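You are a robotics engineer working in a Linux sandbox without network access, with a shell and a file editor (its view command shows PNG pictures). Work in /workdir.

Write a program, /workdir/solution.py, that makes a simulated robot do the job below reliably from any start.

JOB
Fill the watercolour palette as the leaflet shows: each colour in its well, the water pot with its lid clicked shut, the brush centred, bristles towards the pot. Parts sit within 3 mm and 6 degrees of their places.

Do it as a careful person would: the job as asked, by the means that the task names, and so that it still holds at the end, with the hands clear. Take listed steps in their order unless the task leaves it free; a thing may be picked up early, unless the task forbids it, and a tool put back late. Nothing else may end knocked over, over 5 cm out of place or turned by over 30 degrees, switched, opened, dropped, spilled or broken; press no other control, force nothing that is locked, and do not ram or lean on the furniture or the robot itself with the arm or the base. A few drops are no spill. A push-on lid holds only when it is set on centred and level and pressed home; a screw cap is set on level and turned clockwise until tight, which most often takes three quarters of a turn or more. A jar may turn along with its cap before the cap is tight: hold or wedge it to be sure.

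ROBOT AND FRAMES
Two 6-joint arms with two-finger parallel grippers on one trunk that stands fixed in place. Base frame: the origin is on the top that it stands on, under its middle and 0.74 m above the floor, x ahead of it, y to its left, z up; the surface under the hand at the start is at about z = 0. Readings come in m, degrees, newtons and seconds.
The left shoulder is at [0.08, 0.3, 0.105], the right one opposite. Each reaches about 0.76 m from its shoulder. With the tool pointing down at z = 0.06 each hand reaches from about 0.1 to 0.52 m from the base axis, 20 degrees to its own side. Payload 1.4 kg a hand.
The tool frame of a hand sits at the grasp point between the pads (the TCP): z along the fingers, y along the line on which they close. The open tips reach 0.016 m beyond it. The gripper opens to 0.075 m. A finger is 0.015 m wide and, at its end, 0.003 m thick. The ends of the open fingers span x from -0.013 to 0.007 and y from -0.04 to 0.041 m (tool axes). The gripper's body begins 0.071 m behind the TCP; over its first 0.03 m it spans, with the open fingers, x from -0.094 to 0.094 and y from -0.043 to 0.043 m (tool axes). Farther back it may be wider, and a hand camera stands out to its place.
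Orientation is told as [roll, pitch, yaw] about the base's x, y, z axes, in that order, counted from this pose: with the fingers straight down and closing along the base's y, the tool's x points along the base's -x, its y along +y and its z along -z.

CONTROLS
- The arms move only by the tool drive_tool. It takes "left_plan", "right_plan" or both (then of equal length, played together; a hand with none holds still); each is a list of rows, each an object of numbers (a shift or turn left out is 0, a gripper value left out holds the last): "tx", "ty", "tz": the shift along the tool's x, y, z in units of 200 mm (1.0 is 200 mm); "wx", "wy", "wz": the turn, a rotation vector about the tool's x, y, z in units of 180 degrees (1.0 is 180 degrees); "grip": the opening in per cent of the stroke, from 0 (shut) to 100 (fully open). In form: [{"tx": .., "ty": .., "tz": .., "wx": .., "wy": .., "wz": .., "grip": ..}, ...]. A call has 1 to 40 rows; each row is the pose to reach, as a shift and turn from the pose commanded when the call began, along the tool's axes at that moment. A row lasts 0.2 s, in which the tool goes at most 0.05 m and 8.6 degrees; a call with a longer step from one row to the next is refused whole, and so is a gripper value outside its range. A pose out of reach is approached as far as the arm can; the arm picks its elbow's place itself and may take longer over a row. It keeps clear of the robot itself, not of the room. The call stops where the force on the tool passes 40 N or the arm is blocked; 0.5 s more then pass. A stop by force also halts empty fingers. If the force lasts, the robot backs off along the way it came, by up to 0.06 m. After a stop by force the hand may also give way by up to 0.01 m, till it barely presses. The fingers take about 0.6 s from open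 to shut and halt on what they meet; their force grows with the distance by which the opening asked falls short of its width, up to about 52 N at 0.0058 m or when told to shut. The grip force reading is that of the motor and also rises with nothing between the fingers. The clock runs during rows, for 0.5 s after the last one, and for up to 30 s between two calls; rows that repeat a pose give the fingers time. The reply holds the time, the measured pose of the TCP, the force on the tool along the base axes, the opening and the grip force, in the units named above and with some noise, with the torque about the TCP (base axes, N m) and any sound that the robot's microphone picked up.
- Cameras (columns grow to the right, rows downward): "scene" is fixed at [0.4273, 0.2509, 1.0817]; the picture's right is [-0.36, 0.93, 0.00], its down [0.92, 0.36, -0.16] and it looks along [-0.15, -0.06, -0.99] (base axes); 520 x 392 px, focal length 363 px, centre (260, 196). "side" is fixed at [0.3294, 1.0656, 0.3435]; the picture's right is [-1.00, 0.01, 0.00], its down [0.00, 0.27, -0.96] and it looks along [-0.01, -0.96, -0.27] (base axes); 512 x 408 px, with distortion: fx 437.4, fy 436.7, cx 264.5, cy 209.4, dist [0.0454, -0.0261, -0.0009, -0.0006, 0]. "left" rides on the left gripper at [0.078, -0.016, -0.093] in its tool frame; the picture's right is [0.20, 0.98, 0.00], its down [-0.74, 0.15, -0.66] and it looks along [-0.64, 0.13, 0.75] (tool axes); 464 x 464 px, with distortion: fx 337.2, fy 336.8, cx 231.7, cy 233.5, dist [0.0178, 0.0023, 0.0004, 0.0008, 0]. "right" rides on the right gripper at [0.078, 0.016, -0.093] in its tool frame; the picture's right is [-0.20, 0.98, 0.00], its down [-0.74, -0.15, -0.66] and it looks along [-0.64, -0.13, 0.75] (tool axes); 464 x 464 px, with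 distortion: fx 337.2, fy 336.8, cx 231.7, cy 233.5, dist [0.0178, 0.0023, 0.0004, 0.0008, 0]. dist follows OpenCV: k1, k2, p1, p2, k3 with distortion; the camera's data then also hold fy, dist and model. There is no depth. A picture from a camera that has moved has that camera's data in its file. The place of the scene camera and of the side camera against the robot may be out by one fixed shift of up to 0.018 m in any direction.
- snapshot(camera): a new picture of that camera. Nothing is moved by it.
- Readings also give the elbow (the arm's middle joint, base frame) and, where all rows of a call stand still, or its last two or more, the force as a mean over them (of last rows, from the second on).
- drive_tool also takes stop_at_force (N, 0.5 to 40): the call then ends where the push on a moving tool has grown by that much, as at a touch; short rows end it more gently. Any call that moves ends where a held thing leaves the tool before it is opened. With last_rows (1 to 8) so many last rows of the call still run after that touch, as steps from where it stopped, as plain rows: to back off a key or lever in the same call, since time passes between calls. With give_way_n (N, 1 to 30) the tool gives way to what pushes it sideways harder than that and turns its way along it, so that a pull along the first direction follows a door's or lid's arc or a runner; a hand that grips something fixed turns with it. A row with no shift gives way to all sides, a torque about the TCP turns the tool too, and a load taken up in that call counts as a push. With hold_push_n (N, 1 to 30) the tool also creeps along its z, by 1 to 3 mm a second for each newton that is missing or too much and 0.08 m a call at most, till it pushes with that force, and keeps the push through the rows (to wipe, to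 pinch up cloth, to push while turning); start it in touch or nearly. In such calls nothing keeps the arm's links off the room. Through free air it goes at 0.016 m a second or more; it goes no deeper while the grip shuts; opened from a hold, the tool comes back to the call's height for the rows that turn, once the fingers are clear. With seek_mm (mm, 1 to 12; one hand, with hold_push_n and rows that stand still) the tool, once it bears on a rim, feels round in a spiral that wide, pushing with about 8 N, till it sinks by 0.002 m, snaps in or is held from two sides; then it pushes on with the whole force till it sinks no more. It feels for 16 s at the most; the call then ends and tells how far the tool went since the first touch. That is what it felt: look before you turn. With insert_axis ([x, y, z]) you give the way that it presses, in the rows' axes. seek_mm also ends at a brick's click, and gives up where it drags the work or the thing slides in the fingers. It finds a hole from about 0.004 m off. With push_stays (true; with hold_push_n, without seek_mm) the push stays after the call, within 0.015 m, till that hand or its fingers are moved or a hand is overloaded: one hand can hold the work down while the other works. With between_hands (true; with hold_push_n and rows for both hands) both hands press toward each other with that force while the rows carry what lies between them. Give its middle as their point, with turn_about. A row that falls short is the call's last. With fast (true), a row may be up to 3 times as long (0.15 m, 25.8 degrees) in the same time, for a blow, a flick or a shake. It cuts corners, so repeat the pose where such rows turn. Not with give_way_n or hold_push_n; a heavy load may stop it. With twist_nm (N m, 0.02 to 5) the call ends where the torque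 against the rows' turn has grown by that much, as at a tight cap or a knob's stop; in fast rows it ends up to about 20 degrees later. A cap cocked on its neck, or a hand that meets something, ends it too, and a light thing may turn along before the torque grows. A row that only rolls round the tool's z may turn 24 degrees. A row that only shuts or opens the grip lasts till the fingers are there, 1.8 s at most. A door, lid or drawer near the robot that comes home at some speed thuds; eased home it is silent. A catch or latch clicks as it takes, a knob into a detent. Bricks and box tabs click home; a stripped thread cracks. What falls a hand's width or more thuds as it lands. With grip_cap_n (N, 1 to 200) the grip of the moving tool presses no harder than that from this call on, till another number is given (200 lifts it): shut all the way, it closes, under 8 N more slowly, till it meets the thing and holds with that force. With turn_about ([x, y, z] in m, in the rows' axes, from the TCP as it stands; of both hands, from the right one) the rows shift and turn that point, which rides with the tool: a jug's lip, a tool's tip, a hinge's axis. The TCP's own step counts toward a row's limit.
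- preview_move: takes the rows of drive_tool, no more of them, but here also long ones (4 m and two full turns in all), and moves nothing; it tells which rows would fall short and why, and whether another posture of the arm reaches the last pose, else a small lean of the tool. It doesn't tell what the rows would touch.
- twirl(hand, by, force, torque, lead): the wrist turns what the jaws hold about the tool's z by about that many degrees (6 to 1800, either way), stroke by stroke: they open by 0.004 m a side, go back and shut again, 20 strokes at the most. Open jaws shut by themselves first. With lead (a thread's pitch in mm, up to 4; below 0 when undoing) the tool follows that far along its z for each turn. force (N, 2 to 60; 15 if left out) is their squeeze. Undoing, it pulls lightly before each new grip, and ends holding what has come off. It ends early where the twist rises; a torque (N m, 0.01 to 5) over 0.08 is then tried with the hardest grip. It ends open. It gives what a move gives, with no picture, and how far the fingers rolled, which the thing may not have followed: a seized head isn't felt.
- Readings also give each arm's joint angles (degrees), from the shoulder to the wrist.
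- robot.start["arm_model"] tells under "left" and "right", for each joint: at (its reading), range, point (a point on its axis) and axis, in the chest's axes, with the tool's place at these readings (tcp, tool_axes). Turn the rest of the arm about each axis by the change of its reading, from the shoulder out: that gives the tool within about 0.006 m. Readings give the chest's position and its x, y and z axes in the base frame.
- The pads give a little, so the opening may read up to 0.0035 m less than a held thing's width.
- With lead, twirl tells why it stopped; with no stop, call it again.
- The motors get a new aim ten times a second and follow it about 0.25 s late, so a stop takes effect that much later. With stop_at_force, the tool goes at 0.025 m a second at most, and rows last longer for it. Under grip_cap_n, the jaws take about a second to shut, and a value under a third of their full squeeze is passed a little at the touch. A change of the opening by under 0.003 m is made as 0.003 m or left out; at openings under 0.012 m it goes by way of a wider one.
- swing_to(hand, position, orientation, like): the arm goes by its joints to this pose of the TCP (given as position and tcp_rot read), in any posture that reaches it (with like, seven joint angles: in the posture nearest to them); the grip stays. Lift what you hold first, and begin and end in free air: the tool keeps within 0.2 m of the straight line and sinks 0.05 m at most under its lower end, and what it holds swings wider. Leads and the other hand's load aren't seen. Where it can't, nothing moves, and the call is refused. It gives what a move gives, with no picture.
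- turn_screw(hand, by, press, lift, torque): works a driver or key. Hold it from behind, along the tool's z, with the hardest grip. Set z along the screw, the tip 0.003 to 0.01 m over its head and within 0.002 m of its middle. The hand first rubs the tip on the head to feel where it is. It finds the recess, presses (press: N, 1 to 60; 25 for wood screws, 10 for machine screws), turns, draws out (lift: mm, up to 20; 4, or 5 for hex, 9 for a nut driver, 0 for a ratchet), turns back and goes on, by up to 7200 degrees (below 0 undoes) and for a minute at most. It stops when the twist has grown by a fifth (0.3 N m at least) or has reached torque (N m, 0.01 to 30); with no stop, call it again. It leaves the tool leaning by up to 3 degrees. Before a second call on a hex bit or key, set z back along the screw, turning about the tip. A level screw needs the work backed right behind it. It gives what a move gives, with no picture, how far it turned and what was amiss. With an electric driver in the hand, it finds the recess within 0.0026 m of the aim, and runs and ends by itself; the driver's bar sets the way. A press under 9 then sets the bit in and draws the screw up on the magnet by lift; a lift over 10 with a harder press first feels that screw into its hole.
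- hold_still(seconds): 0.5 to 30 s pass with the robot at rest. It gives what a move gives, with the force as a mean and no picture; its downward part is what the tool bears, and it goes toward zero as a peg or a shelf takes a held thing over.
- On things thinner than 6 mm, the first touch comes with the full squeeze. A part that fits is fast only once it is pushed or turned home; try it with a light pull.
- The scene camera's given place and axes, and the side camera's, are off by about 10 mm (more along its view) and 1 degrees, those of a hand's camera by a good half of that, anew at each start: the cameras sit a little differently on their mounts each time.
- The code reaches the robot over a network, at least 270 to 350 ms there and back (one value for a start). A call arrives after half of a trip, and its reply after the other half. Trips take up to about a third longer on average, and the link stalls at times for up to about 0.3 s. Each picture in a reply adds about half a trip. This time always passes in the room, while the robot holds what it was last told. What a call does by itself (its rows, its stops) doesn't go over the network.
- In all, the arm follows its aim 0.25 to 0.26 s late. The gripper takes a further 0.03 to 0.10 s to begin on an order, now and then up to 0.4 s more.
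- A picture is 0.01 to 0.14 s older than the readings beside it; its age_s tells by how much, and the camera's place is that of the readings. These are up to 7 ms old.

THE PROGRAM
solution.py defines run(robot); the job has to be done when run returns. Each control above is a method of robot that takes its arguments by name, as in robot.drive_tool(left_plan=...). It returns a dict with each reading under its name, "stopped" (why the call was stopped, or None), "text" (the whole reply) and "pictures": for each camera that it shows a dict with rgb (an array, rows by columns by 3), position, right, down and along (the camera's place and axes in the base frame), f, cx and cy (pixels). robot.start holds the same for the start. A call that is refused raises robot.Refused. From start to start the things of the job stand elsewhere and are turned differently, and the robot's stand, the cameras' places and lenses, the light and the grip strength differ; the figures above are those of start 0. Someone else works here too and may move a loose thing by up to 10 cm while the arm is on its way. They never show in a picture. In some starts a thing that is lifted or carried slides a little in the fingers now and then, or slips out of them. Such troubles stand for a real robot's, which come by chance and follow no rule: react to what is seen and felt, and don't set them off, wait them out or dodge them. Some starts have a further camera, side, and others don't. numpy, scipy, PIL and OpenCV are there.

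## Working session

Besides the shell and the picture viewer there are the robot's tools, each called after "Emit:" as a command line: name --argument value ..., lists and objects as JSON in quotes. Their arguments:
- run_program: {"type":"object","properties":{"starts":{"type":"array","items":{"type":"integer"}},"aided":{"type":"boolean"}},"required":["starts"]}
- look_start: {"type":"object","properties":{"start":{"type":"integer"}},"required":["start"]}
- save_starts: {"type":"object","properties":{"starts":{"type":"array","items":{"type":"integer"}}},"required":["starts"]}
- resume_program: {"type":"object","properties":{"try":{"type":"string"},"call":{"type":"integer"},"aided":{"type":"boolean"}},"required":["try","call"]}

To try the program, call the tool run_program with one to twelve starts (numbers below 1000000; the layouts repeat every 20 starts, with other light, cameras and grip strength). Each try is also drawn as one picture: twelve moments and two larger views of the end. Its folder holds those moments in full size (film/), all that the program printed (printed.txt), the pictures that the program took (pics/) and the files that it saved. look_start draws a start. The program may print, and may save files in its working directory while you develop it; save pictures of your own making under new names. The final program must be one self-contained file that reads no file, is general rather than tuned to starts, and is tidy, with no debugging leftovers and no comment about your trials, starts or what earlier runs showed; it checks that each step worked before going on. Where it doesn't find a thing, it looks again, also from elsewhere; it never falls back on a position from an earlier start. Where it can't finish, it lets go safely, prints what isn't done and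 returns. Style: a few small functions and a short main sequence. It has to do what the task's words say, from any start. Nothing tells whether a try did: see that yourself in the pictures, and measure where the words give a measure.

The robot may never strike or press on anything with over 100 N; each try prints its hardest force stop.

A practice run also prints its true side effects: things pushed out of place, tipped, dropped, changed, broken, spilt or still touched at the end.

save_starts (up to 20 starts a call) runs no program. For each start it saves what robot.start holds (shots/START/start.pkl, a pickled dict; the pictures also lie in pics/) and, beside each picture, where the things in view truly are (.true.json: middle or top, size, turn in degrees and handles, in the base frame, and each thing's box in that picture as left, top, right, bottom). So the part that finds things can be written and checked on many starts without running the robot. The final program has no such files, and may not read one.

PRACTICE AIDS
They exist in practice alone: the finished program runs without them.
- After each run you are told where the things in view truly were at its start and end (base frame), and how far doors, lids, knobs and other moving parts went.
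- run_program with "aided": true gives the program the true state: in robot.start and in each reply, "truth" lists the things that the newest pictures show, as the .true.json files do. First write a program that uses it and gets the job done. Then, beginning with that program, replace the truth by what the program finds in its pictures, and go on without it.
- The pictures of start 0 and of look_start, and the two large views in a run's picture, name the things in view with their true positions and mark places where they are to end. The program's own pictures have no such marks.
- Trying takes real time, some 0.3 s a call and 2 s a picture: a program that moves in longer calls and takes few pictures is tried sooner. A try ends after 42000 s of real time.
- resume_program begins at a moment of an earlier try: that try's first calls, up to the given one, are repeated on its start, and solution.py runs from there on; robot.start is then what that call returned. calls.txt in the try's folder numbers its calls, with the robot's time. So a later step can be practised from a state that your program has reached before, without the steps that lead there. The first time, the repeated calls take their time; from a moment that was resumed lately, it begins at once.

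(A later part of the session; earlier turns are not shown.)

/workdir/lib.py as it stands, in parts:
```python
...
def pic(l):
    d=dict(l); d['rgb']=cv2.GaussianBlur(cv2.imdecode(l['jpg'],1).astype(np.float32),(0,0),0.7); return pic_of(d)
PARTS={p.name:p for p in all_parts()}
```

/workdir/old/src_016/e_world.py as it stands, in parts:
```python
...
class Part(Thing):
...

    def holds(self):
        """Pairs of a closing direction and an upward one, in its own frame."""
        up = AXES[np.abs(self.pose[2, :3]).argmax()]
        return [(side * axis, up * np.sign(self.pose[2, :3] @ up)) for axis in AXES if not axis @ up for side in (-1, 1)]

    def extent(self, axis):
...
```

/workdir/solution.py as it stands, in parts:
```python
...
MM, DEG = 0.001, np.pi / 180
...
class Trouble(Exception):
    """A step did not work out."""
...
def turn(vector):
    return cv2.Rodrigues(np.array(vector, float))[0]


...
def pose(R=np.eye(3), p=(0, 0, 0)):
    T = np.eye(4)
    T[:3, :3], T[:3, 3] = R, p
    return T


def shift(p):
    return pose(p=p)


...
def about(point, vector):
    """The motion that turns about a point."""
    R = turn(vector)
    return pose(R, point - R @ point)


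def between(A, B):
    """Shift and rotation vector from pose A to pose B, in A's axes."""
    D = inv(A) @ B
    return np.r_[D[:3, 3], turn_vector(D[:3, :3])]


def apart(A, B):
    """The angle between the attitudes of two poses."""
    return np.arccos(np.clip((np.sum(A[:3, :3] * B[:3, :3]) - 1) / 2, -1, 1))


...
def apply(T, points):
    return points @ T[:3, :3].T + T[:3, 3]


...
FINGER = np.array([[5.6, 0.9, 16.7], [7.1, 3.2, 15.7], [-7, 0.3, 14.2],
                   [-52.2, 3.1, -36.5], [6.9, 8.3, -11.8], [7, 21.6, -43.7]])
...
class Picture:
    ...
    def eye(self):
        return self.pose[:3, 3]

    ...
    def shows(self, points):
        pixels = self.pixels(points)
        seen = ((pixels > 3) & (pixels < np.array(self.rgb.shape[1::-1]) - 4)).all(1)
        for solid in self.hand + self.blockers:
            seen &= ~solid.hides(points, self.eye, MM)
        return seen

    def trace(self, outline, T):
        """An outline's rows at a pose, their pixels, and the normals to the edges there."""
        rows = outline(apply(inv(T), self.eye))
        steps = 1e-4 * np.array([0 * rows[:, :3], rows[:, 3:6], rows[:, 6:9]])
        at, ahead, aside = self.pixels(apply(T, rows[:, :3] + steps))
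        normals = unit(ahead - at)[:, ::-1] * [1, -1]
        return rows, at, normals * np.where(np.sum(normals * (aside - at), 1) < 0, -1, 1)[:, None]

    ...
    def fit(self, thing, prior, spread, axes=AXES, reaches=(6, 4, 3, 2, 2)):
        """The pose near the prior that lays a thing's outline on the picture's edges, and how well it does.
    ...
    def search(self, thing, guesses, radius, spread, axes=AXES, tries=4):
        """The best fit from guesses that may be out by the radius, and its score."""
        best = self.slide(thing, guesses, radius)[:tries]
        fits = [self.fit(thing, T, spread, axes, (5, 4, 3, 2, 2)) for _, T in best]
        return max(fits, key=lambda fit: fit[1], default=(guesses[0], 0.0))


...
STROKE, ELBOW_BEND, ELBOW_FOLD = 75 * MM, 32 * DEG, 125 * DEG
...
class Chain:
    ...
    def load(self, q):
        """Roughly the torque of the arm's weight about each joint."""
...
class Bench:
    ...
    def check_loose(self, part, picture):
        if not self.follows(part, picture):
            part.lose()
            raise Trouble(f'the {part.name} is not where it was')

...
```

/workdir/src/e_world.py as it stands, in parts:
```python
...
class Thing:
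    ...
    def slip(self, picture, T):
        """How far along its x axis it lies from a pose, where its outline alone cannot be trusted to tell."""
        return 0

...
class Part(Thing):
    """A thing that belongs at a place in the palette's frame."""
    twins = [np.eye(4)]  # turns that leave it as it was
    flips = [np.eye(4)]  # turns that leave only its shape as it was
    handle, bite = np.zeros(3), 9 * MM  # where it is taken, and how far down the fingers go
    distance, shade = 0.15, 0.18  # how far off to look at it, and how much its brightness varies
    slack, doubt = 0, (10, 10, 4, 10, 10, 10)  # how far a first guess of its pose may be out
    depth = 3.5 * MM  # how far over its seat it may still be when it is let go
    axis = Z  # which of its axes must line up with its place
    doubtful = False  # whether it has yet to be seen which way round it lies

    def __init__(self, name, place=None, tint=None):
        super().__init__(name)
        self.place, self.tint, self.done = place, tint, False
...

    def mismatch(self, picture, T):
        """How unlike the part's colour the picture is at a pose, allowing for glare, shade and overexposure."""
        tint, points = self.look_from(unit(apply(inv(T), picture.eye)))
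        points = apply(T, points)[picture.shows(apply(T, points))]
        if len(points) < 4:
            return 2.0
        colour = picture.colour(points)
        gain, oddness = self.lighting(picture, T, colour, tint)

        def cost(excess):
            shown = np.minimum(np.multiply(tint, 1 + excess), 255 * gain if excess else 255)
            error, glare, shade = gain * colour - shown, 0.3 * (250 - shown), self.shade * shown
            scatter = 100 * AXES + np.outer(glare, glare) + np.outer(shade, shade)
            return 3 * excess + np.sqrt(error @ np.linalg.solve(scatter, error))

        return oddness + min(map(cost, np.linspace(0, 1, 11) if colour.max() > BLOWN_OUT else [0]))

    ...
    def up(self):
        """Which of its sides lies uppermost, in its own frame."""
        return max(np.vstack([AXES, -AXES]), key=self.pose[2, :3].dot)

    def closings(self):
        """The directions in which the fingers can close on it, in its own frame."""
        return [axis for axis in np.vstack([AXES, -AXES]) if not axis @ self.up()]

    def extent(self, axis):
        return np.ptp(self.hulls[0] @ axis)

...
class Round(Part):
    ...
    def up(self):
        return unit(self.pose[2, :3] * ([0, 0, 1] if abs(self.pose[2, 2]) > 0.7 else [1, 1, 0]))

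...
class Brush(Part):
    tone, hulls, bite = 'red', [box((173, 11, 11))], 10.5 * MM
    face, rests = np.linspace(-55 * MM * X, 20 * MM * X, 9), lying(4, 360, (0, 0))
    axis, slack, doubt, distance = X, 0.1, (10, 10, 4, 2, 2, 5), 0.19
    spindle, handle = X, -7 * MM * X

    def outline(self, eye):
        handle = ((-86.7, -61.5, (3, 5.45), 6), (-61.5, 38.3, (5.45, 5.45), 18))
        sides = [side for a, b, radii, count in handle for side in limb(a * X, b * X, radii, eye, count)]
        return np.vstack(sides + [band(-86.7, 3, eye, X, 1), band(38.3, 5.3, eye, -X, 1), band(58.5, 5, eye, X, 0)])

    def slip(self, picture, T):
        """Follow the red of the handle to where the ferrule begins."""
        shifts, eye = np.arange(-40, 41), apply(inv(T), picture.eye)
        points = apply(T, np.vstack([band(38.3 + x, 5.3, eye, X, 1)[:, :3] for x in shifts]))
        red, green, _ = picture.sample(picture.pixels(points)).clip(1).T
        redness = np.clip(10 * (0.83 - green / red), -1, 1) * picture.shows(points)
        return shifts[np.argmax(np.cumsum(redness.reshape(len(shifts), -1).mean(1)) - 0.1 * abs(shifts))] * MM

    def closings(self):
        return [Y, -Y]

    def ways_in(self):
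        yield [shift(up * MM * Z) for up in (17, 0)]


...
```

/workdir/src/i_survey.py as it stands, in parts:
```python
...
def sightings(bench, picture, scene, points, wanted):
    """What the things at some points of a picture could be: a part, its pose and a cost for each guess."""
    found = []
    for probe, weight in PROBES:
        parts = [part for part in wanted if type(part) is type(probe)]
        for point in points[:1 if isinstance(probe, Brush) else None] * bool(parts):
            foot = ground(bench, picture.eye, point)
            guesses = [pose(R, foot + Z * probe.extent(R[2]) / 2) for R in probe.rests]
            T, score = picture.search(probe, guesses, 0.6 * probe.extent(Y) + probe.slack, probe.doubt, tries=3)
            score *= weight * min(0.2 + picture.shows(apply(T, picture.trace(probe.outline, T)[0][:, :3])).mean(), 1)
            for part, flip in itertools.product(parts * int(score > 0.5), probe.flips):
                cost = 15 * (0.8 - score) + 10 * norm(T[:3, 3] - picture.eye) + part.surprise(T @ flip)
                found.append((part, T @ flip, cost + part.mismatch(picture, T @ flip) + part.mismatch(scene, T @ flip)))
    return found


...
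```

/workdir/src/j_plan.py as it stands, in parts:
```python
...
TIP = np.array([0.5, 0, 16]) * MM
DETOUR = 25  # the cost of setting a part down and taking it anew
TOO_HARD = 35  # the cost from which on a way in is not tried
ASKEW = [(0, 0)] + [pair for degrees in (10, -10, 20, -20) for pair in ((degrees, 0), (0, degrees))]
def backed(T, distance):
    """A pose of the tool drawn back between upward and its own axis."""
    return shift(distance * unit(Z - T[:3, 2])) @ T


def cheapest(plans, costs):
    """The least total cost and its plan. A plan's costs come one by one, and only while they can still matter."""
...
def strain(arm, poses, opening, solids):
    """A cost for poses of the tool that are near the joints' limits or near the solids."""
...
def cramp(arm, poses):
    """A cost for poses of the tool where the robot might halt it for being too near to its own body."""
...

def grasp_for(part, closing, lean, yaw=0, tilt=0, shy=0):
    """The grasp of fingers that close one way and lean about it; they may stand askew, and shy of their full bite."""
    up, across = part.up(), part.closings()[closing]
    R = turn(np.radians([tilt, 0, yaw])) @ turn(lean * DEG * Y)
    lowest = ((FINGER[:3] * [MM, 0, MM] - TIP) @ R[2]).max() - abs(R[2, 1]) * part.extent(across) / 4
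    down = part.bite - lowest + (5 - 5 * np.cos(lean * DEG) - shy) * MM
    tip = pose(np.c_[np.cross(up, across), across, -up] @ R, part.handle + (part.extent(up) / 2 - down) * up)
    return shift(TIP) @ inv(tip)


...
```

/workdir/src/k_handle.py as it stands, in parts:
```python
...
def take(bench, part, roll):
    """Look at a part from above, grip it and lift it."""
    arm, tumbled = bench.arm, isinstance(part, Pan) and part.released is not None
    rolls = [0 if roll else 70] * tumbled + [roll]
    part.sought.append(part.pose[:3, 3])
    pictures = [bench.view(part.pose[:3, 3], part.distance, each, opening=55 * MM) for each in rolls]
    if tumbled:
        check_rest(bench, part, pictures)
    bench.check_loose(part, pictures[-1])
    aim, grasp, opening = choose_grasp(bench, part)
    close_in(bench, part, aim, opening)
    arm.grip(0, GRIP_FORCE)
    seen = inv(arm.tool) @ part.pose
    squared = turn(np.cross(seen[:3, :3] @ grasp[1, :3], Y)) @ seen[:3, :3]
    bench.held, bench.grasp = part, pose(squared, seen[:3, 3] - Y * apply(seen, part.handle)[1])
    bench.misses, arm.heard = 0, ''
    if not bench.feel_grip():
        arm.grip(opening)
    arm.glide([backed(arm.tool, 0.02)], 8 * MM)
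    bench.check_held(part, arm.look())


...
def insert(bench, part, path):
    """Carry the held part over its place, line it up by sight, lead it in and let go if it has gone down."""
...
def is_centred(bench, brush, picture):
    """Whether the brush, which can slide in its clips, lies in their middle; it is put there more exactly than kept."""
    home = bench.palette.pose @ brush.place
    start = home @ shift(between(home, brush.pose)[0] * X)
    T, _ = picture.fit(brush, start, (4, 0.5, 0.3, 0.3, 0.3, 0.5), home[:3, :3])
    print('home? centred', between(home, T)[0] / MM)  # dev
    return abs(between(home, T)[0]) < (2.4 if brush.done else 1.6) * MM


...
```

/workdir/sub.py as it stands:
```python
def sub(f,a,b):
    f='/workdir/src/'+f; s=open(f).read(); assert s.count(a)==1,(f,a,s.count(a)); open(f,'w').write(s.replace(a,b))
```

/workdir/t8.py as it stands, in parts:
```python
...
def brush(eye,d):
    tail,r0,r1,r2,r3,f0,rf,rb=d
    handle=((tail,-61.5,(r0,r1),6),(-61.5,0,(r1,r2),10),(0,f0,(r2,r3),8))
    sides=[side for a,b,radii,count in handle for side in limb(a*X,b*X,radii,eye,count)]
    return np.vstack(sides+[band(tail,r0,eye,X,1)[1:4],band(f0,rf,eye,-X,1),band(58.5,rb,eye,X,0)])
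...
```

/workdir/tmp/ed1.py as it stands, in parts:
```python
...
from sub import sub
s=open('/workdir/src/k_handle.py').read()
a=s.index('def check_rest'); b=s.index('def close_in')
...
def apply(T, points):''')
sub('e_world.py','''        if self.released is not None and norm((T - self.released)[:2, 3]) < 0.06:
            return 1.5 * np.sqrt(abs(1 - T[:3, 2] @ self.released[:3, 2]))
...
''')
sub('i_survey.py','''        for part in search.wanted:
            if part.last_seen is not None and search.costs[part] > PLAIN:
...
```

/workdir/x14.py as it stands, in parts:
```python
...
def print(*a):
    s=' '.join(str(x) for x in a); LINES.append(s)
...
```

View /workdir/tmp/a.png

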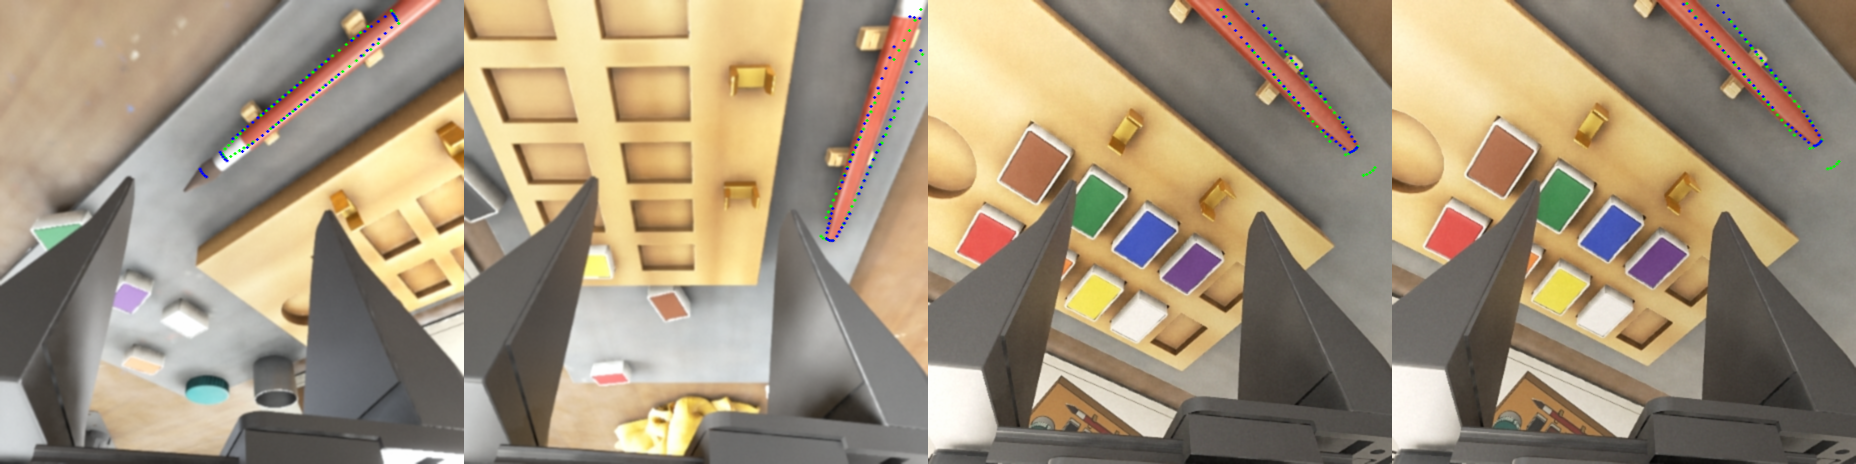

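```bash
cd /workdir; cat > tmp/ed2.py <<'EOF'
import sys; sys.path.insert(0,'/workdir')
from sub import sub
sub('e_world.py',"    handle, bite = np.zeros(3), 9 * MM  # where it is taken, and how far down the fingers go\n",
    "    handles, bite = np.zeros((1, 3)), 9 * MM  # where it is taken, best first, and how far down the fingers go\n")
sub('e_world.py','''    def mismatch(self, picture, T):
''','''    def refit(self, picture, T, score):
        """A better pose and score for a rough fit, where its outline can mislead."""
        return T, score

    def mismatch(self, picture, T):
''')
sub('e_world.py','''    def extent(self, axis):
''','''    def holds(self):
        return list(itertools.product(self.handles, self.closings()))

    def extent(self, axis):
''')
sub('e_world.py',"    spindle, handle = X, -7 * MM * X\n","""    spindle, handles = X, np.outer((-7, -22, 8), X) * MM
    reverse = about(-24.2 * MM * X, np.pi * Z)  # the turn that leaves its red handle where it was
""")
sub('e_world.py','''    def closings(self):
        return [Y, -Y]
''','''    def refit(self, picture, T, score):
        for flip in (np.eye(4), self.reverse, self.reverse):
            start, _ = picture.fit(self, T @ flip, self.doubt)
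            other, better = picture.fit(self, start @ shift(self.slip(picture, start) * X), self.doubt)
            T, score = (other, better) if better > score else (T, score)
        return T, score

    def is_reversed(self, picture):
        return self.refit(picture, self.pose, 0)[0][:3, 0] @ self.pose[:3, 0] < 0

    def closings(self):
        return [Y, -Y]
''')
sub('i_survey.py','''            T, score = picture.search(probe, guesses, 0.6 * probe.extent(Y) + probe.slack, probe.doubt, tries=3)
''','''            rough = picture.search(probe, guesses, 0.6 * probe.extent(Y) + probe.slack, probe.doubt, tries=3)
            T, score = probe.refit(picture, *rough)
''')
s=open('/workdir/src/j_plan.py').read(); a=s.index('def grasp_for')
s=s[:a]+'''def grasp_for(part, hold, lean, yaw=0, tilt=0, shy=0):
    """The grasp of fingers that lean about one of a part's holds; they may stand askew, and shy of their full bite."""
    up, (handle, across) = part.up(), part.holds()[hold]
    R = turn(np.radians([tilt, 0, yaw])) @ turn(lean * DEG * Y)
    lowest = ((FINGER[:3] * [MM, 0, MM] - TIP) @ R[2]).max() - abs(R[2, 1]) * part.extent(across) / 4
    down = part.bite - lowest + (5 - 5 * np.cos(lean * DEG) - shy) * MM
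    tip = pose(np.c_[np.cross(up, across), across, -up] @ R, handle + (part.extent(up) / 2 - down) * up)
    return shift(TIP) @ inv(tip)


def choose_grasp(bench, part):
    """The best way to take a part where it lies: the grasp to aim at, the one that it gives, and the opening."""
    solids, holds = bench.solids(part), part.holds()

    @functools.cache
    def onward(way, hold, lean):
        return way(bench, part, grasp_for(part, hold, lean))[0]

    def shape(hold, lean, askew, shy, spare):
        aim = grasp_for(part, hold, lean, *askew, shy)
        return aim, grasp_for(part, hold, lean), min(part.extent(aim[1, :3]) + spare * MM, STROKE)

    def costs(plan):
        hold, lean, (yaw, tilt), shy, spare = plan
        aside, width = norm(holds[hold][0] - part.handles[0]), part.extent(holds[hold][1])
        shallow = shy + abs(tilt) * DEG * width / MM / 4
        yield abs(lean) / 5 + yaw ** 2 / 50 + abs(tilt) / 2.5 + 0.8 * shallow ** 2 + 60 / spare - 3 + aside / MM / 5
        way_in = onward(best_way_in, hold, lean)
        yield min(way_in, DETOUR)
        aim, _, opening = shape(*plan)
        *_, last = poses = [backed(part.pose @ inv(aim), back) for back in (0.03, 0.01, 0)]
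        yield sum(4 * (apart(last, T) < 25 * DEG) + 4 * (norm(apply(last - T, TIP)) < 8 * MM) for T in bench.grasps_tried)
        yield max(strain(bench.arm, poses, opening, solids), strain(bench.arm, [last], width, solids))
        if way_in > DETOUR:
            yield (way_in if way_in < TOO_HARD else onward(best_way_down, hold, lean)) - DETOUR
        yield cramp(bench.arm, poses)

    cost, plan = cheapest(itertools.product(range(len(holds)), range(-70, 71, 5), ASKEW, (0, 3), (20, 14, 9)), costs)
    print('take', part.name, round(cost, 1), plan)  # dev
    if cost == np.inf:
        raise Trouble(f'there is no way to take the {part.name}')
    return shape(*plan)
'''
open('/workdir/src/j_plan.py','w').write(s)
sub('j_plan.py','''        yield sum(4 * (apart(last, T) < 25 * DEG) + 4 * (norm(apply(last - T, TIP)) < 8 * MM) for T in bench.grasps_tried)
''','''        yield 4 * np.sum([(apart(last, T) < 25 * DEG, norm(apply(last - T, TIP)) < 8 * MM) for T in bench.grasps_tried])
''')
sub('k_handle.py',"apply(seen, part.handle)[1]","apply(seen, part.handles[0])[1]")
sub('k_handle.py','''    bench.check_loose(part, pictures[-1])
''','''    bench.check_loose(part, pictures[-1])
    if isinstance(part, Brush) and part.is_reversed(pictures[-1]):
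        part.pose = part.pose @ part.reverse
        raise Trouble('the brush lies the other way round')
''')
sub('k_handle.py','''    return abs(between(home, T)[0]) < (2.4 if brush.done else 1.6) * MM
''','''    return abs(between(home, T)[0]) < (2.4 if brush.done else 1.6) * MM and not brush.is_reversed(picture)
''')
EOF
python3 tmp/ed2.py; ./build.sh; awk 'length>120{print FILENAME": "FNR": "length}' solution.py; cp old/final_033.py solution.py
cat > t93.py <<'EOF'
from lib import *
import collections
B=pickle.load(open('tmp/brush.pkl','rb')); brush=PARTS['brush']; k0=int(sys.argv[1]); cnt=collections.Counter()
def kind(T,ref):
    d=between(ref,T)
    if norm(d[1:3])>0.03 or abs(T[:3,0]@ref[:3,0])<0.98: return 'other'
    return 'rev' if T[:3,0]@ref[:3,0]<0 else 'ok' if abs(d[0])<0.012 else 'shift'
if k0==0:
  for o in B:
    p=pic(o['l']); ref=o['ref']
    ray=p.pose[:3,:3]@turn(np.radians([14,0,0]))@Z; foot=p.eye+ray*(0.009-p.eye[2])/ray[2]
    guesses=[pose(R,foot+Z*brush.extent(R[2])/2) for R in brush.rests]
    T,s=brush.refit(p,*p.search(brush,guesses,0.6*brush.extent(Y)+brush.slack,brush.doubt,tries=3))
    s*=min(0.2+p.shows(apply(T,p.trace(brush.outline,T)[0][:,:3])).mean(),1)
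    cnt[kind(T,ref) if s>0.5 else 'none']+=1
else:
  M=[]
  for f in sorted(glob.glob('runs/*/log.pkl')):
    L=pickle.load(open(f,'rb'))
    if not isinstance(L,dict) or 'looks' not in L: continue
    for i,l in enumerate(L['looks']):
        for x in l.get('fits',[]):
            if x['name']=='brush' and l['tag']=='view' and x['score']>0.43 and 'jpg' in l:
                p=pic(l); where='clips' if x['T'][2,3]>0.033 else 'holders'
                brush.pose=x['T']; a=brush.is_reversed(p); brush.pose=x['T']@brush.reverse; b=brush.is_reversed(p)
                cnt[where,bool(a),bool(b)]+=1
                if a or not b: print(f,i,round(x['score'],2),a,b)
print(cnt)
EOF
(timeout 570 python3 t93.py 0 & timeout 570 python3 t93.py 1; wait)
```

```text
Counter({('clips', False, True): 141, ('holders', False, True): 91})
Counter({'ok': 248, 'none': 40, 'rev': 5, 'shift': 3, 'other': 1})
```

```bash
cd /workdir; ls; cat build.sh; ls src old | head -100; wc -l src/*.py solution.py
```

```text
an1.py
an2.py
an3.py
an4.py
an5.py
an6.py
build.sh
cam.py
cases.py
chk.py
dev.py
e1.py
e2.py
e3.py
e4.py
edgefit.py
ends.py
fends.py
fends2.py
fseq.py
fwhites.py
g.py
kin.py
lib.py
mont.py
off.py
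old
p21.py
pics
plot.py
runs
s.py
shots
solution.py
src
start0
sub.py
t1.py
t10.py
t11.py
t12.py
t13.py
t14.py
t15.py
t16.py
t17.py
t18.py
t19.py
t2.py
t20.py
t21.py
t22.py
t3.py
t30.py
t31.py
t32.py
t33.py
t34.py
t35.py
t36.py
t37.py
t38.py
t39.py
t4.py
t40.py
t41.py
t42.py
t43.py
t44.py
t45.py
t46.py
t47.py
t48.py
t49.py
t5.py
t50.py
t51.py
t52.py
t53.py
t54.py
t55.py
t56.py
t57.py
t58.py
t59.py
t6.py
t60.py
t61.py
t62.py
t63.py
t64.py
t65.py
t66.py
t67.py
t68.py
t69.py
t7.py
t70.py
t71.py
t72.py
t73.py
t74.py
t75.py
t76.py
t77.py
t78.py
t79.py
t8.py
t80.py
t81.py
t82.py
t83.py
t84.py
t85.py
t86.py
t87.py
t88.py
t89.py
t9.py
t90.py
t91.py
t92.py
t93.py
tl.py
tmp
truthlib.py
v.py
w.py
whites.py
x1.py
x10.py
x11.py
x12.py
x13.py
x14.py
x2.py
x3.py
x4.py
x5.py
x6.py
x7.py
x8.py
x9.py
x_common.py
xs.py
#!/bin/bash
cd /workdir
if [ $# -gt 0 ]; then cat src/[a-y]_*.py "$@" > solution.py; else cat src/[a-y]_*.py | grep -v '# dev$' > solution.py; fi
python3 -c "import ast;ast.parse(open('/workdir/solution.py').read())"
old:
final_023.py
final_029.py
final_033.py
src_014
src_016
src_018
src_019
src_019b
src_020
src_021
src_022
src_023
src_029
src_033
src_1

src:
a_geometry.py
b_shapes.py
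c_vision.py
d_arm.py
e_world.py
f_clear.py
g_calibrate.py
h_bench.py
i_survey.py
j_plan.py
k_handle.py
   131 src/a_geometry.py
    93 src/b_shapes.py
   128 src/c_vision.py
   198 src/d_arm.py
   286 src/e_world.py
    95 src/f_clear.py
    33 src/g_calibrate.py
   136 src/h_bench.py
   214 src/i_survey.py
   137 src/j_plan.py
   293 src/k_handle.py
  1706 solution.py
  3450 total
```

```bash
cd /workdir; cat src/a_geometry.py src/b_shapes.py src/c_vision.py
```

```text
"""Fill the watercolour palette: ten pans, the water pot, its lid and the brush.

The fixed camera finds the large things and tells where parts may lie. The left hand's camera tells
the parts apart and guides every grasp and every insertion, by fitting their outlines to its pictures.
The right arm only moves out of the way. Sizes are in metres and radians unless they say otherwise.
"""
import functools
import heapq
import itertools

import cv2
import numpy as np
from numpy.lib.stride_tricks import sliding_window_view
from numpy.linalg import inv, norm
from scipy.optimize import least_squares, linear_sum_assignment
from scipy.spatial import ConvexHull
from scipy.spatial.transform import Rotation

MM, DEG = 0.001, np.pi / 180
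X, Y, Z = AXES = np.eye(3)
DOWN = np.diag([-1.0, 1.0, -1.0])


class Trouble(Exception):
    """A step did not work out."""


# ---------------------------------------------------------------- geometry

def turn(vector):
    return cv2.Rodrigues(np.array(vector, float))[0]


def turn_vector(R):
    return Rotation.from_matrix(R).as_rotvec()


def pose(R=np.eye(3), p=(0, 0, 0)):
    T = np.eye(4)
    T[:3, :3], T[:3, 3] = R, p
    return T


def shift(p):
    return pose(p=p)


def nudge(step):
    """The pose of a shift and a rotation vector."""
    return pose(turn(step[3:]), step[:3])


def about(point, vector):
    """The motion that turns about a point."""
    R = turn(vector)
    return pose(R, point - R @ point)


def between(A, B):
    """Shift and rotation vector from pose A to pose B, in A's axes."""
    D = inv(A) @ B
    return np.r_[D[:3, 3], turn_vector(D[:3, :3])]


def apart(A, B):
    """The angle between the attitudes of two poses."""
    return np.arccos(np.clip((np.sum(A[:3, :3] * B[:3, :3]) - 1) / 2, -1, 1))


def overturn(A, B):
    """0 where two poses have the same side up, and 1 where one has tipped over by a right angle."""
    return np.sqrt(abs(1 - A[:3, 2] @ B[:3, 2]))


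def apply(T, points):
    return points @ T[:3, :3].T + T[:3, 3]


def unit(v):
    return v / (norm(v, axis=-1, keepdims=True) + 1e-12)


def angle(a, b, axis):
    """The angle from a to b about the axis."""
    return np.arctan2(np.cross(a, b) @ axis, a @ b - (a @ axis) * (b @ axis))


def heading(v):
    return np.arctan2(v[1], v[0])


def level(p, yaw):
    return pose(turn(yaw * Z), p)


def grid(*axes):
    return np.array(list(itertools.product(*axes)), float)


def box(size, centre=(0, 0, 0)):
    return (grid(*[(-0.5, 0.5)] * 3) * size + centre) * MM


def ring(count):
    a = np.arange(count) * 2 * np.pi / count
    return np.c_[np.cos(a), np.sin(a), 0 * a]


def drum(radius, low, high):
    return np.vstack([ring(16) * radius + z * Z for z in (low, high)]) * MM


class Solid:
    """The convex hull of some points."""

    def __init__(self, points):
        self.planes = np.unique(ConvexHull(points).equations.round(6), axis=0)
        self.centre = points.mean(0)
        self.radius = norm(points - self.centre, axis=1).max()

    def distance(self, points):
        return (points @ self.planes[:, :3].T + self.planes[:, 3]).max(-1)

    def hides(self, points, eye, margin):
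        """Which of the points lie behind the solid, grown by the margin."""
        rays = points - eye
        rate = rays @ self.planes[:, :3].T
        reach = (margin - self.planes[:, :3] @ eye - self.planes[:, 3]) / np.where(rate == 0, 1e-12, rate)
        enter = np.where(rate < 0, reach, 0).max(1)
        leave = np.where(rate >= 0, reach, np.inf).min(1)
        return enter < np.minimum(leave, 1 - 4 * MM / norm(rays, axis=1))


# ---------------------------------------------------------------- shapes (sizes in mm)
# An outline has a row for each sample of an edge: its place, its direction, the way across
# it, and 1 where the picture gets lighter that way or 0 where it may change either way.

def edge(a, b, across, count, lighter=1, trim=0.12):
    a, b = np.array(a) * MM, np.array(b) * MM
    along = np.linspace(trim, 1 - trim, count)[:, None]
    return np.c_[a + along * (b - a), np.tile(np.r_[unit(b - a), across, lighter], (count, 1))]


def frame(centre, width, length, counts, way=1, lighter=1, trim=0.12):
    """A level rectangle, crossed outwards (way 1) or inwards (-1)."""
    c, u, v = np.array(centre), X * width / 2, Y * length / 2
    return np.vstack([part for s in (-1, 1) for part in (
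        edge(c + s * v - u, c + s * v + u, s * way * Y, counts[0], lighter, trim),
        edge(c + s * u - v, c + s * u + v, s * way * X, counts[1], lighter, trim))])


def circle(centre, radius, count, way=1, lighter=1):
    out = ring(count)
    return np.c_[(centre + radius * out) * MM, np.cross(Z, out), way * out, np.full(count, lighter)]


def limb(a, b, radii, eye, count, lighter=1):
    """The two sides of a cone from a to b as seen from the eye, crossed inwards."""
    a, b = np.array(a, float), np.array(b, float)
    side = unit(np.cross(b - a, eye / MM - a))
    return [edge(a + s * radii[0] * side, b + s * radii[1] * side, -s * side, count, lighter) for s in (-1, 1)]


def band(x, radius, eye, across, lighter):
    """The visible part of a ring round the x axis."""
    facing = unit(eye * [0, 1, 1])
    out = np.array([turn(a * X) @ facing for a in np.linspace(-0.8, 0.8, 5)])
    return np.c_[(x * X + radius * out) * MM, np.cross(X, out), np.tile(np.r_[across, lighter], (5, 1))]


# The paints in the order of their wells, which lie in two rows in the palette's frame.
PAINTS = dict(white=(235, 235, 235), yellow=(235, 228, 126), orange=(239, 182, 122), red=(220, 83, 80),
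              pink=(230, 154, 200), purple=(152, 102, 193), blue=(79, 102, 210), green=(95, 169, 117),
              brown=(172, 116, 79), black=(79, 78, 76))
PALE = PAINTS['white'], PAINTS['yellow']  # in glare they look like a pan's bare underside
LIGHT, BLOWN_OUT = PALE + (PAINTS['orange'], PAINTS['pink']), 248  # and so do these where a picture is that bright
BOARD_TOP, PALETTE_TOP, POT_TOP = 9 * MM, 29 * MM, 53 * MM
WELLS = [np.array([-96.5 + 36 * column, y, 0]) for y in (45, -11) for column in range(5)]
POT_WELL = np.array([92.2, 20, 0])
PAN_SIZE = np.array([24, 36, 14])


def tub_outline(eye):
    """The edges of a pan that stand against the background."""
    eye, half, parts = eye / MM, PAN_SIZE / 2 - [0.1, 0.1, 0.3], []
    for i, j, k in ((0, 1, 2), (0, 2, 1), (1, 2, 0)):
        for si, sj in itertools.product((-1, 1), repeat=2):
            if (si * eye[i] > half[i]) != (sj * eye[j] > half[j]):
                corner, along = half * (si * AXES[i] + sj * AXES[j]), half * AXES[k]
                side = unit(np.cross(along, eye - corner))
                parts.append(edge(corner - along, corner + along, -side * np.sign(side @ corner), (7, 10, 4)[k]))
    return np.vstack(parts)


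def drum_outline(eye, radius, half, lighter):
    """The end that faces the eye, the visible arc of the other end, and the sides."""
    up = 1 if eye[2] > 0 else -1
    far = circle(-up * half * Z, radius, 36, -1, 0)
    far = far[np.sum((eye - far[:, :3]) * far[:, 6:9], 1) < -0.2 * norm(eye)]
    return [circle(up * half * Z, radius, 36, -1, lighter), far] + limb(-half * Z, half * Z, (radius,) * 2, eye, 3, 0)


def finger_outline(opening):
    parts = []
    for side in (-1, 1):
        inner, outer, heel, root, knee, hip = (FINGER + Y * opening / MM / 2) * [1, side, 1]
        parts += [edge(heel, root, -side * Y, 14), edge(inner, heel, -side * Y, 4, trim=0.2),
                  edge(outer, knee, side * Y, 8), edge(knee, hip, side * Y, 8), edge(inner, outer, Z, 2, trim=0.4)]
    return np.vstack(parts)


# A shut finger in the tool's frame: the corners that its camera sees, and two convex pieces that hold it.
FINGER = np.array([[5.6, 0.9, 16.7], [7.1, 3.2, 15.7], [-7, 0.3, 14.2],
                   [-52.2, 3.1, -36.5], [6.9, 8.3, -11.8], [7, 21.6, -43.7]])
FINGER_PIECES = (
    [(x, y, z) for z, xs, ys in ((16, (7, -6), (0, 3)), (-12, (7, -31), (0, 8.5))) for x in xs for y in ys],
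    [(x, y, z) for z, xs, ys in ((-12, (7, -31), (0, 8.5)), (-68, (9, -88), (0, 32))) for x in xs for y in ys])


def hand_hulls(opening):
    """Corners of the fingers and of the gripper's rail, in the tool's frame."""
    finger = [np.array(piece) * MM + Y * opening / 2 for piece in FINGER_PIECES]
    rail = box((108, 100 + opening / MM / 2, 26), (-42, 0, -78))
    return [piece * [1, side, 1] for piece in finger for side in (-1, 1)] + [rail]


# ---------------------------------------------------------------- fitting outlines to pictures

TONES = dict(grey=lambda rgb: rgb.mean(-1), white=lambda rgb: rgb.min(-1), red=lambda rgb: rgb[..., 0] - rgb[..., 1])


class Picture:
    """A picture, the pose of its camera and the solids that block its view."""

    def __init__(self, data):
        self.rgb = cv2.GaussianBlur(data['rgb'].astype(np.float32), (0, 0), 0.7)
        self.focal = np.array([data['f'], data.get('fy', data['f'])])
        self.centre = np.array([data['cx'], data['cy']])
        self.distortion = data.get('dist', np.zeros(5))
        axes = Rotation.from_matrix(np.array([data['right'], data['down'], data['along']]).T)
        self.pose = pose(axes.as_matrix(), data['position'])
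        self.hand, self.blockers = [], []

    @property
    def eye(self):
        return self.pose[:3, 3]

    def pixels(self, points):
        local = (points - self.eye) @ self.pose[:3, :3]
        x, y = np.moveaxis(local[..., :2] / np.maximum(local[..., 2:], 0.01), -1, 0)
        k1, k2, p1, p2, k3 = self.distortion
        r = np.minimum(x * x + y * y, 2)
        gain = 1 + r * (k1 + r * (k2 + r * k3))
        return self.centre + self.focal * np.stack([x * gain + 2 * p1 * x * y + p2 * (r + 2 * x * x),
                                                    y * gain + 2 * p2 * x * y + p1 * (r + 2 * y * y)], -1)

    def sample(self, pixels):
        flat = pixels.reshape(len(pixels), -1, 2).astype(np.float32)
        values = cv2.remap(self.rgb, flat, None, cv2.INTER_CUBIC, borderMode=cv2.BORDER_REPLICATE)
        return values.reshape(pixels.shape[:-1] + (3,))

    def colour(self, points):
        return np.median(self.sample(self.pixels(points)), 0)

    def shows(self, points):
        pixels = self.pixels(points)
        seen = ((pixels > 3) & (pixels < np.array(self.rgb.shape[1::-1]) - 4)).all(1)
        for solid in self.hand + self.blockers:
            seen &= ~solid.hides(points, self.eye, MM)
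        return seen

    def trace(self, outline, T):
        """An outline's rows at a pose, their pixels, and the normals to the edges there."""
        rows = outline(apply(inv(T), self.eye))
        steps = 1e-4 * np.array([0 * rows[:, :3], rows[:, 3:6], rows[:, 6:9]])
        at, ahead, aside = self.pixels(apply(T, rows[:, :3] + steps))
        normals = unit(ahead - at)[:, ::-1] * [1, -1]
        return rows, at, normals * np.where(np.sum(normals * (aside - at), 1) < 0, -1, 1)[:, None]

    def edges_near(self, at, normals, lighter, tone, reach):
        """How far along each normal the best edge lies, and its contrast."""
        steps = np.arange(-reach - 1, reach + 1.1, 0.5)
        spread = np.linspace(-1.5, 1.5, 4)[:, None, None] * normals[:, ::-1] * [1, -1]
        lines = at[:, None, None] + steps[:, None, None] * normals[:, None, None] + spread.swapaxes(0, 1)[:, None]
        profile = self.sample(lines).mean(2)
        toned = TONES[tone](profile)
        slope = np.where(lighter[:, None] > 0, toned[:, 2:] - toned[:, :-2],
                         norm(profile[:, 2:] - profile[:, :-2], axis=2) / 1.7)
        before, here, after, steps = slope[:, :-2], slope[:, 1:-1], slope[:, 2:], steps[2:-2]
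        peaks = np.where((here >= before) & (here >= after), np.maximum(here, 0), 0)
        best = np.arange(len(at)), np.argmax(np.sqrt(peaks) * np.exp(-(steps / reach) ** 2), 1)
        fine = 0.25 * (before - after)[best] / np.minimum((before - 2 * here + after)[best], -1e-6)
        return steps[best[1]] + np.clip(fine, -0.5, 0.5), peaks[best]

    def fit(self, thing, prior, spread, axes=AXES, reaches=(6, 4, 3, 2, 2)):
        """The pose near the prior that lays a thing's outline on the picture's edges, and how well it does.

        The spread tells how far the prior may be out along and about the axes, in mm and degrees.
        """
        scaled = np.kron(np.eye(2), prior[:3, :3].T @ axes) / (np.array(spread) * np.repeat([MM, DEG], 3))
        T, stiffness = prior, scaled @ scaled.T + np.diag(np.r_[0, 0, 0, 1e8 * thing.spindle])
        for reach in reaches:
            rows, at, normals = self.trace(thing.outline, T)
            seen = self.shows(apply(T, rows[:, :3]))
            if seen.sum() < 12:
                return T, 0.0
            rows, at, normals = rows[seen], at[seen], normals[seen]
            offsets, contrast = self.edges_near(at, normals, rows[:, 9], thing.tone, reach)
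            trust = contrast / (contrast + 3) * (contrast > 1.5)
            moves = np.array([np.tile(a, (len(rows), 1)) for a in AXES] + [np.cross(a, rows[:, :3]) for a in AXES])
            slopes = np.sum((self.pixels(apply(T, rows[:, :3] + 1e-5 * moves)) - at) * normals, 2).T / 1e-5
            step, off_prior = np.zeros(6), between(prior, T)
            for _ in range(4):
                weighted = slopes.T * trust / (1 + ((slopes @ step - offsets) / (0.25 * reach)) ** 2) / 0.6 ** 2
                step = np.linalg.solve(weighted @ slopes + stiffness, weighted @ offsets - stiffness @ off_prior)
            T = T @ nudge(step)
        return T, np.mean(trust * np.exp(-((slopes @ step - offsets) / 0.8) ** 2))

    @functools.lru_cache(maxsize=4)
    def edge_maps(self, tone):
        """At half the size: how clearly the picture changes, and how clearly it gets lighter, in each of 16 ways."""
        small = cv2.resize(cv2.GaussianBlur(self.rgb, (0, 0), 1.1), None, fx=0.5, fy=0.5)
        ways = ring(16)[:, :2].astype(np.float32)
        slope = np.stack(np.gradient(TONES[tone](small))[::-1], -1)
        rising = np.maximum(slope @ ways.T / (norm(slope, axis=-1, keepdims=True) + 2), 0) ** 4
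        slope = np.stack(np.gradient(small, axis=(1, 0)), -1)
        either = (norm(slope @ ways.T, axis=2) / (norm(slope, axis=(2, 3))[..., None] + 4)) ** 4
        return np.moveaxis(np.dstack([either, rising]), -1, 0).copy()

    def slide(self, thing, guesses, radius):
        """Slide each guessed pose of a thing over the picture by up to a radius; gives (score, pose), best first."""
        span = int(radius * self.focal[0] / norm(guesses[0][:3, 3] - self.eye) / 2) + 1
        maps = np.pad(self.edge_maps(thing.tone), ((0, 0), (span, span), (span, span)))
        windows, found = sliding_window_view(maps, (2 * span + 1,) * 2, (1, 2)), []
        for T in guesses:
            rows, at, normals = self.trace(thing.outline, T)
            seen = self.shows(apply(T, rows[:, :3]))
            if seen.sum() < 12:
                continue
            column, line = ((at[seen] + 0.5) / 2).astype(int).T
            way = np.round(heading(normals[seen].T) * 8 / np.pi).astype(int) % 16 + 16 * rows[seen, 9].astype(int)
            scores = windows[way, line, column].sum(0) / (seen.sum() + 8)
            dv, du = np.array(np.unravel_index(scores.argmax(), scores.shape)) - span
            depth = (T[:3, 3] - self.eye) @ self.pose[:3, 2]
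            found.append((scores.max(), shift(self.pose[:3, :2] @ ([du, dv] / self.focal) * 2 * depth) @ T))
        return sorted(found, key=lambda item: -item[0])

    def search(self, thing, guesses, radius, spread, axes=AXES, tries=4):
        """The best fit from guesses that may be out by the radius, and its score."""
        best = self.slide(thing, guesses, radius)[:tries]
        fits = [self.fit(thing, T, spread, axes, (5, 4, 3, 2, 2)) for _, T in best]
        return max(fits, key=lambda fit: fit[1], default=(guesses[0], 0.0))
```

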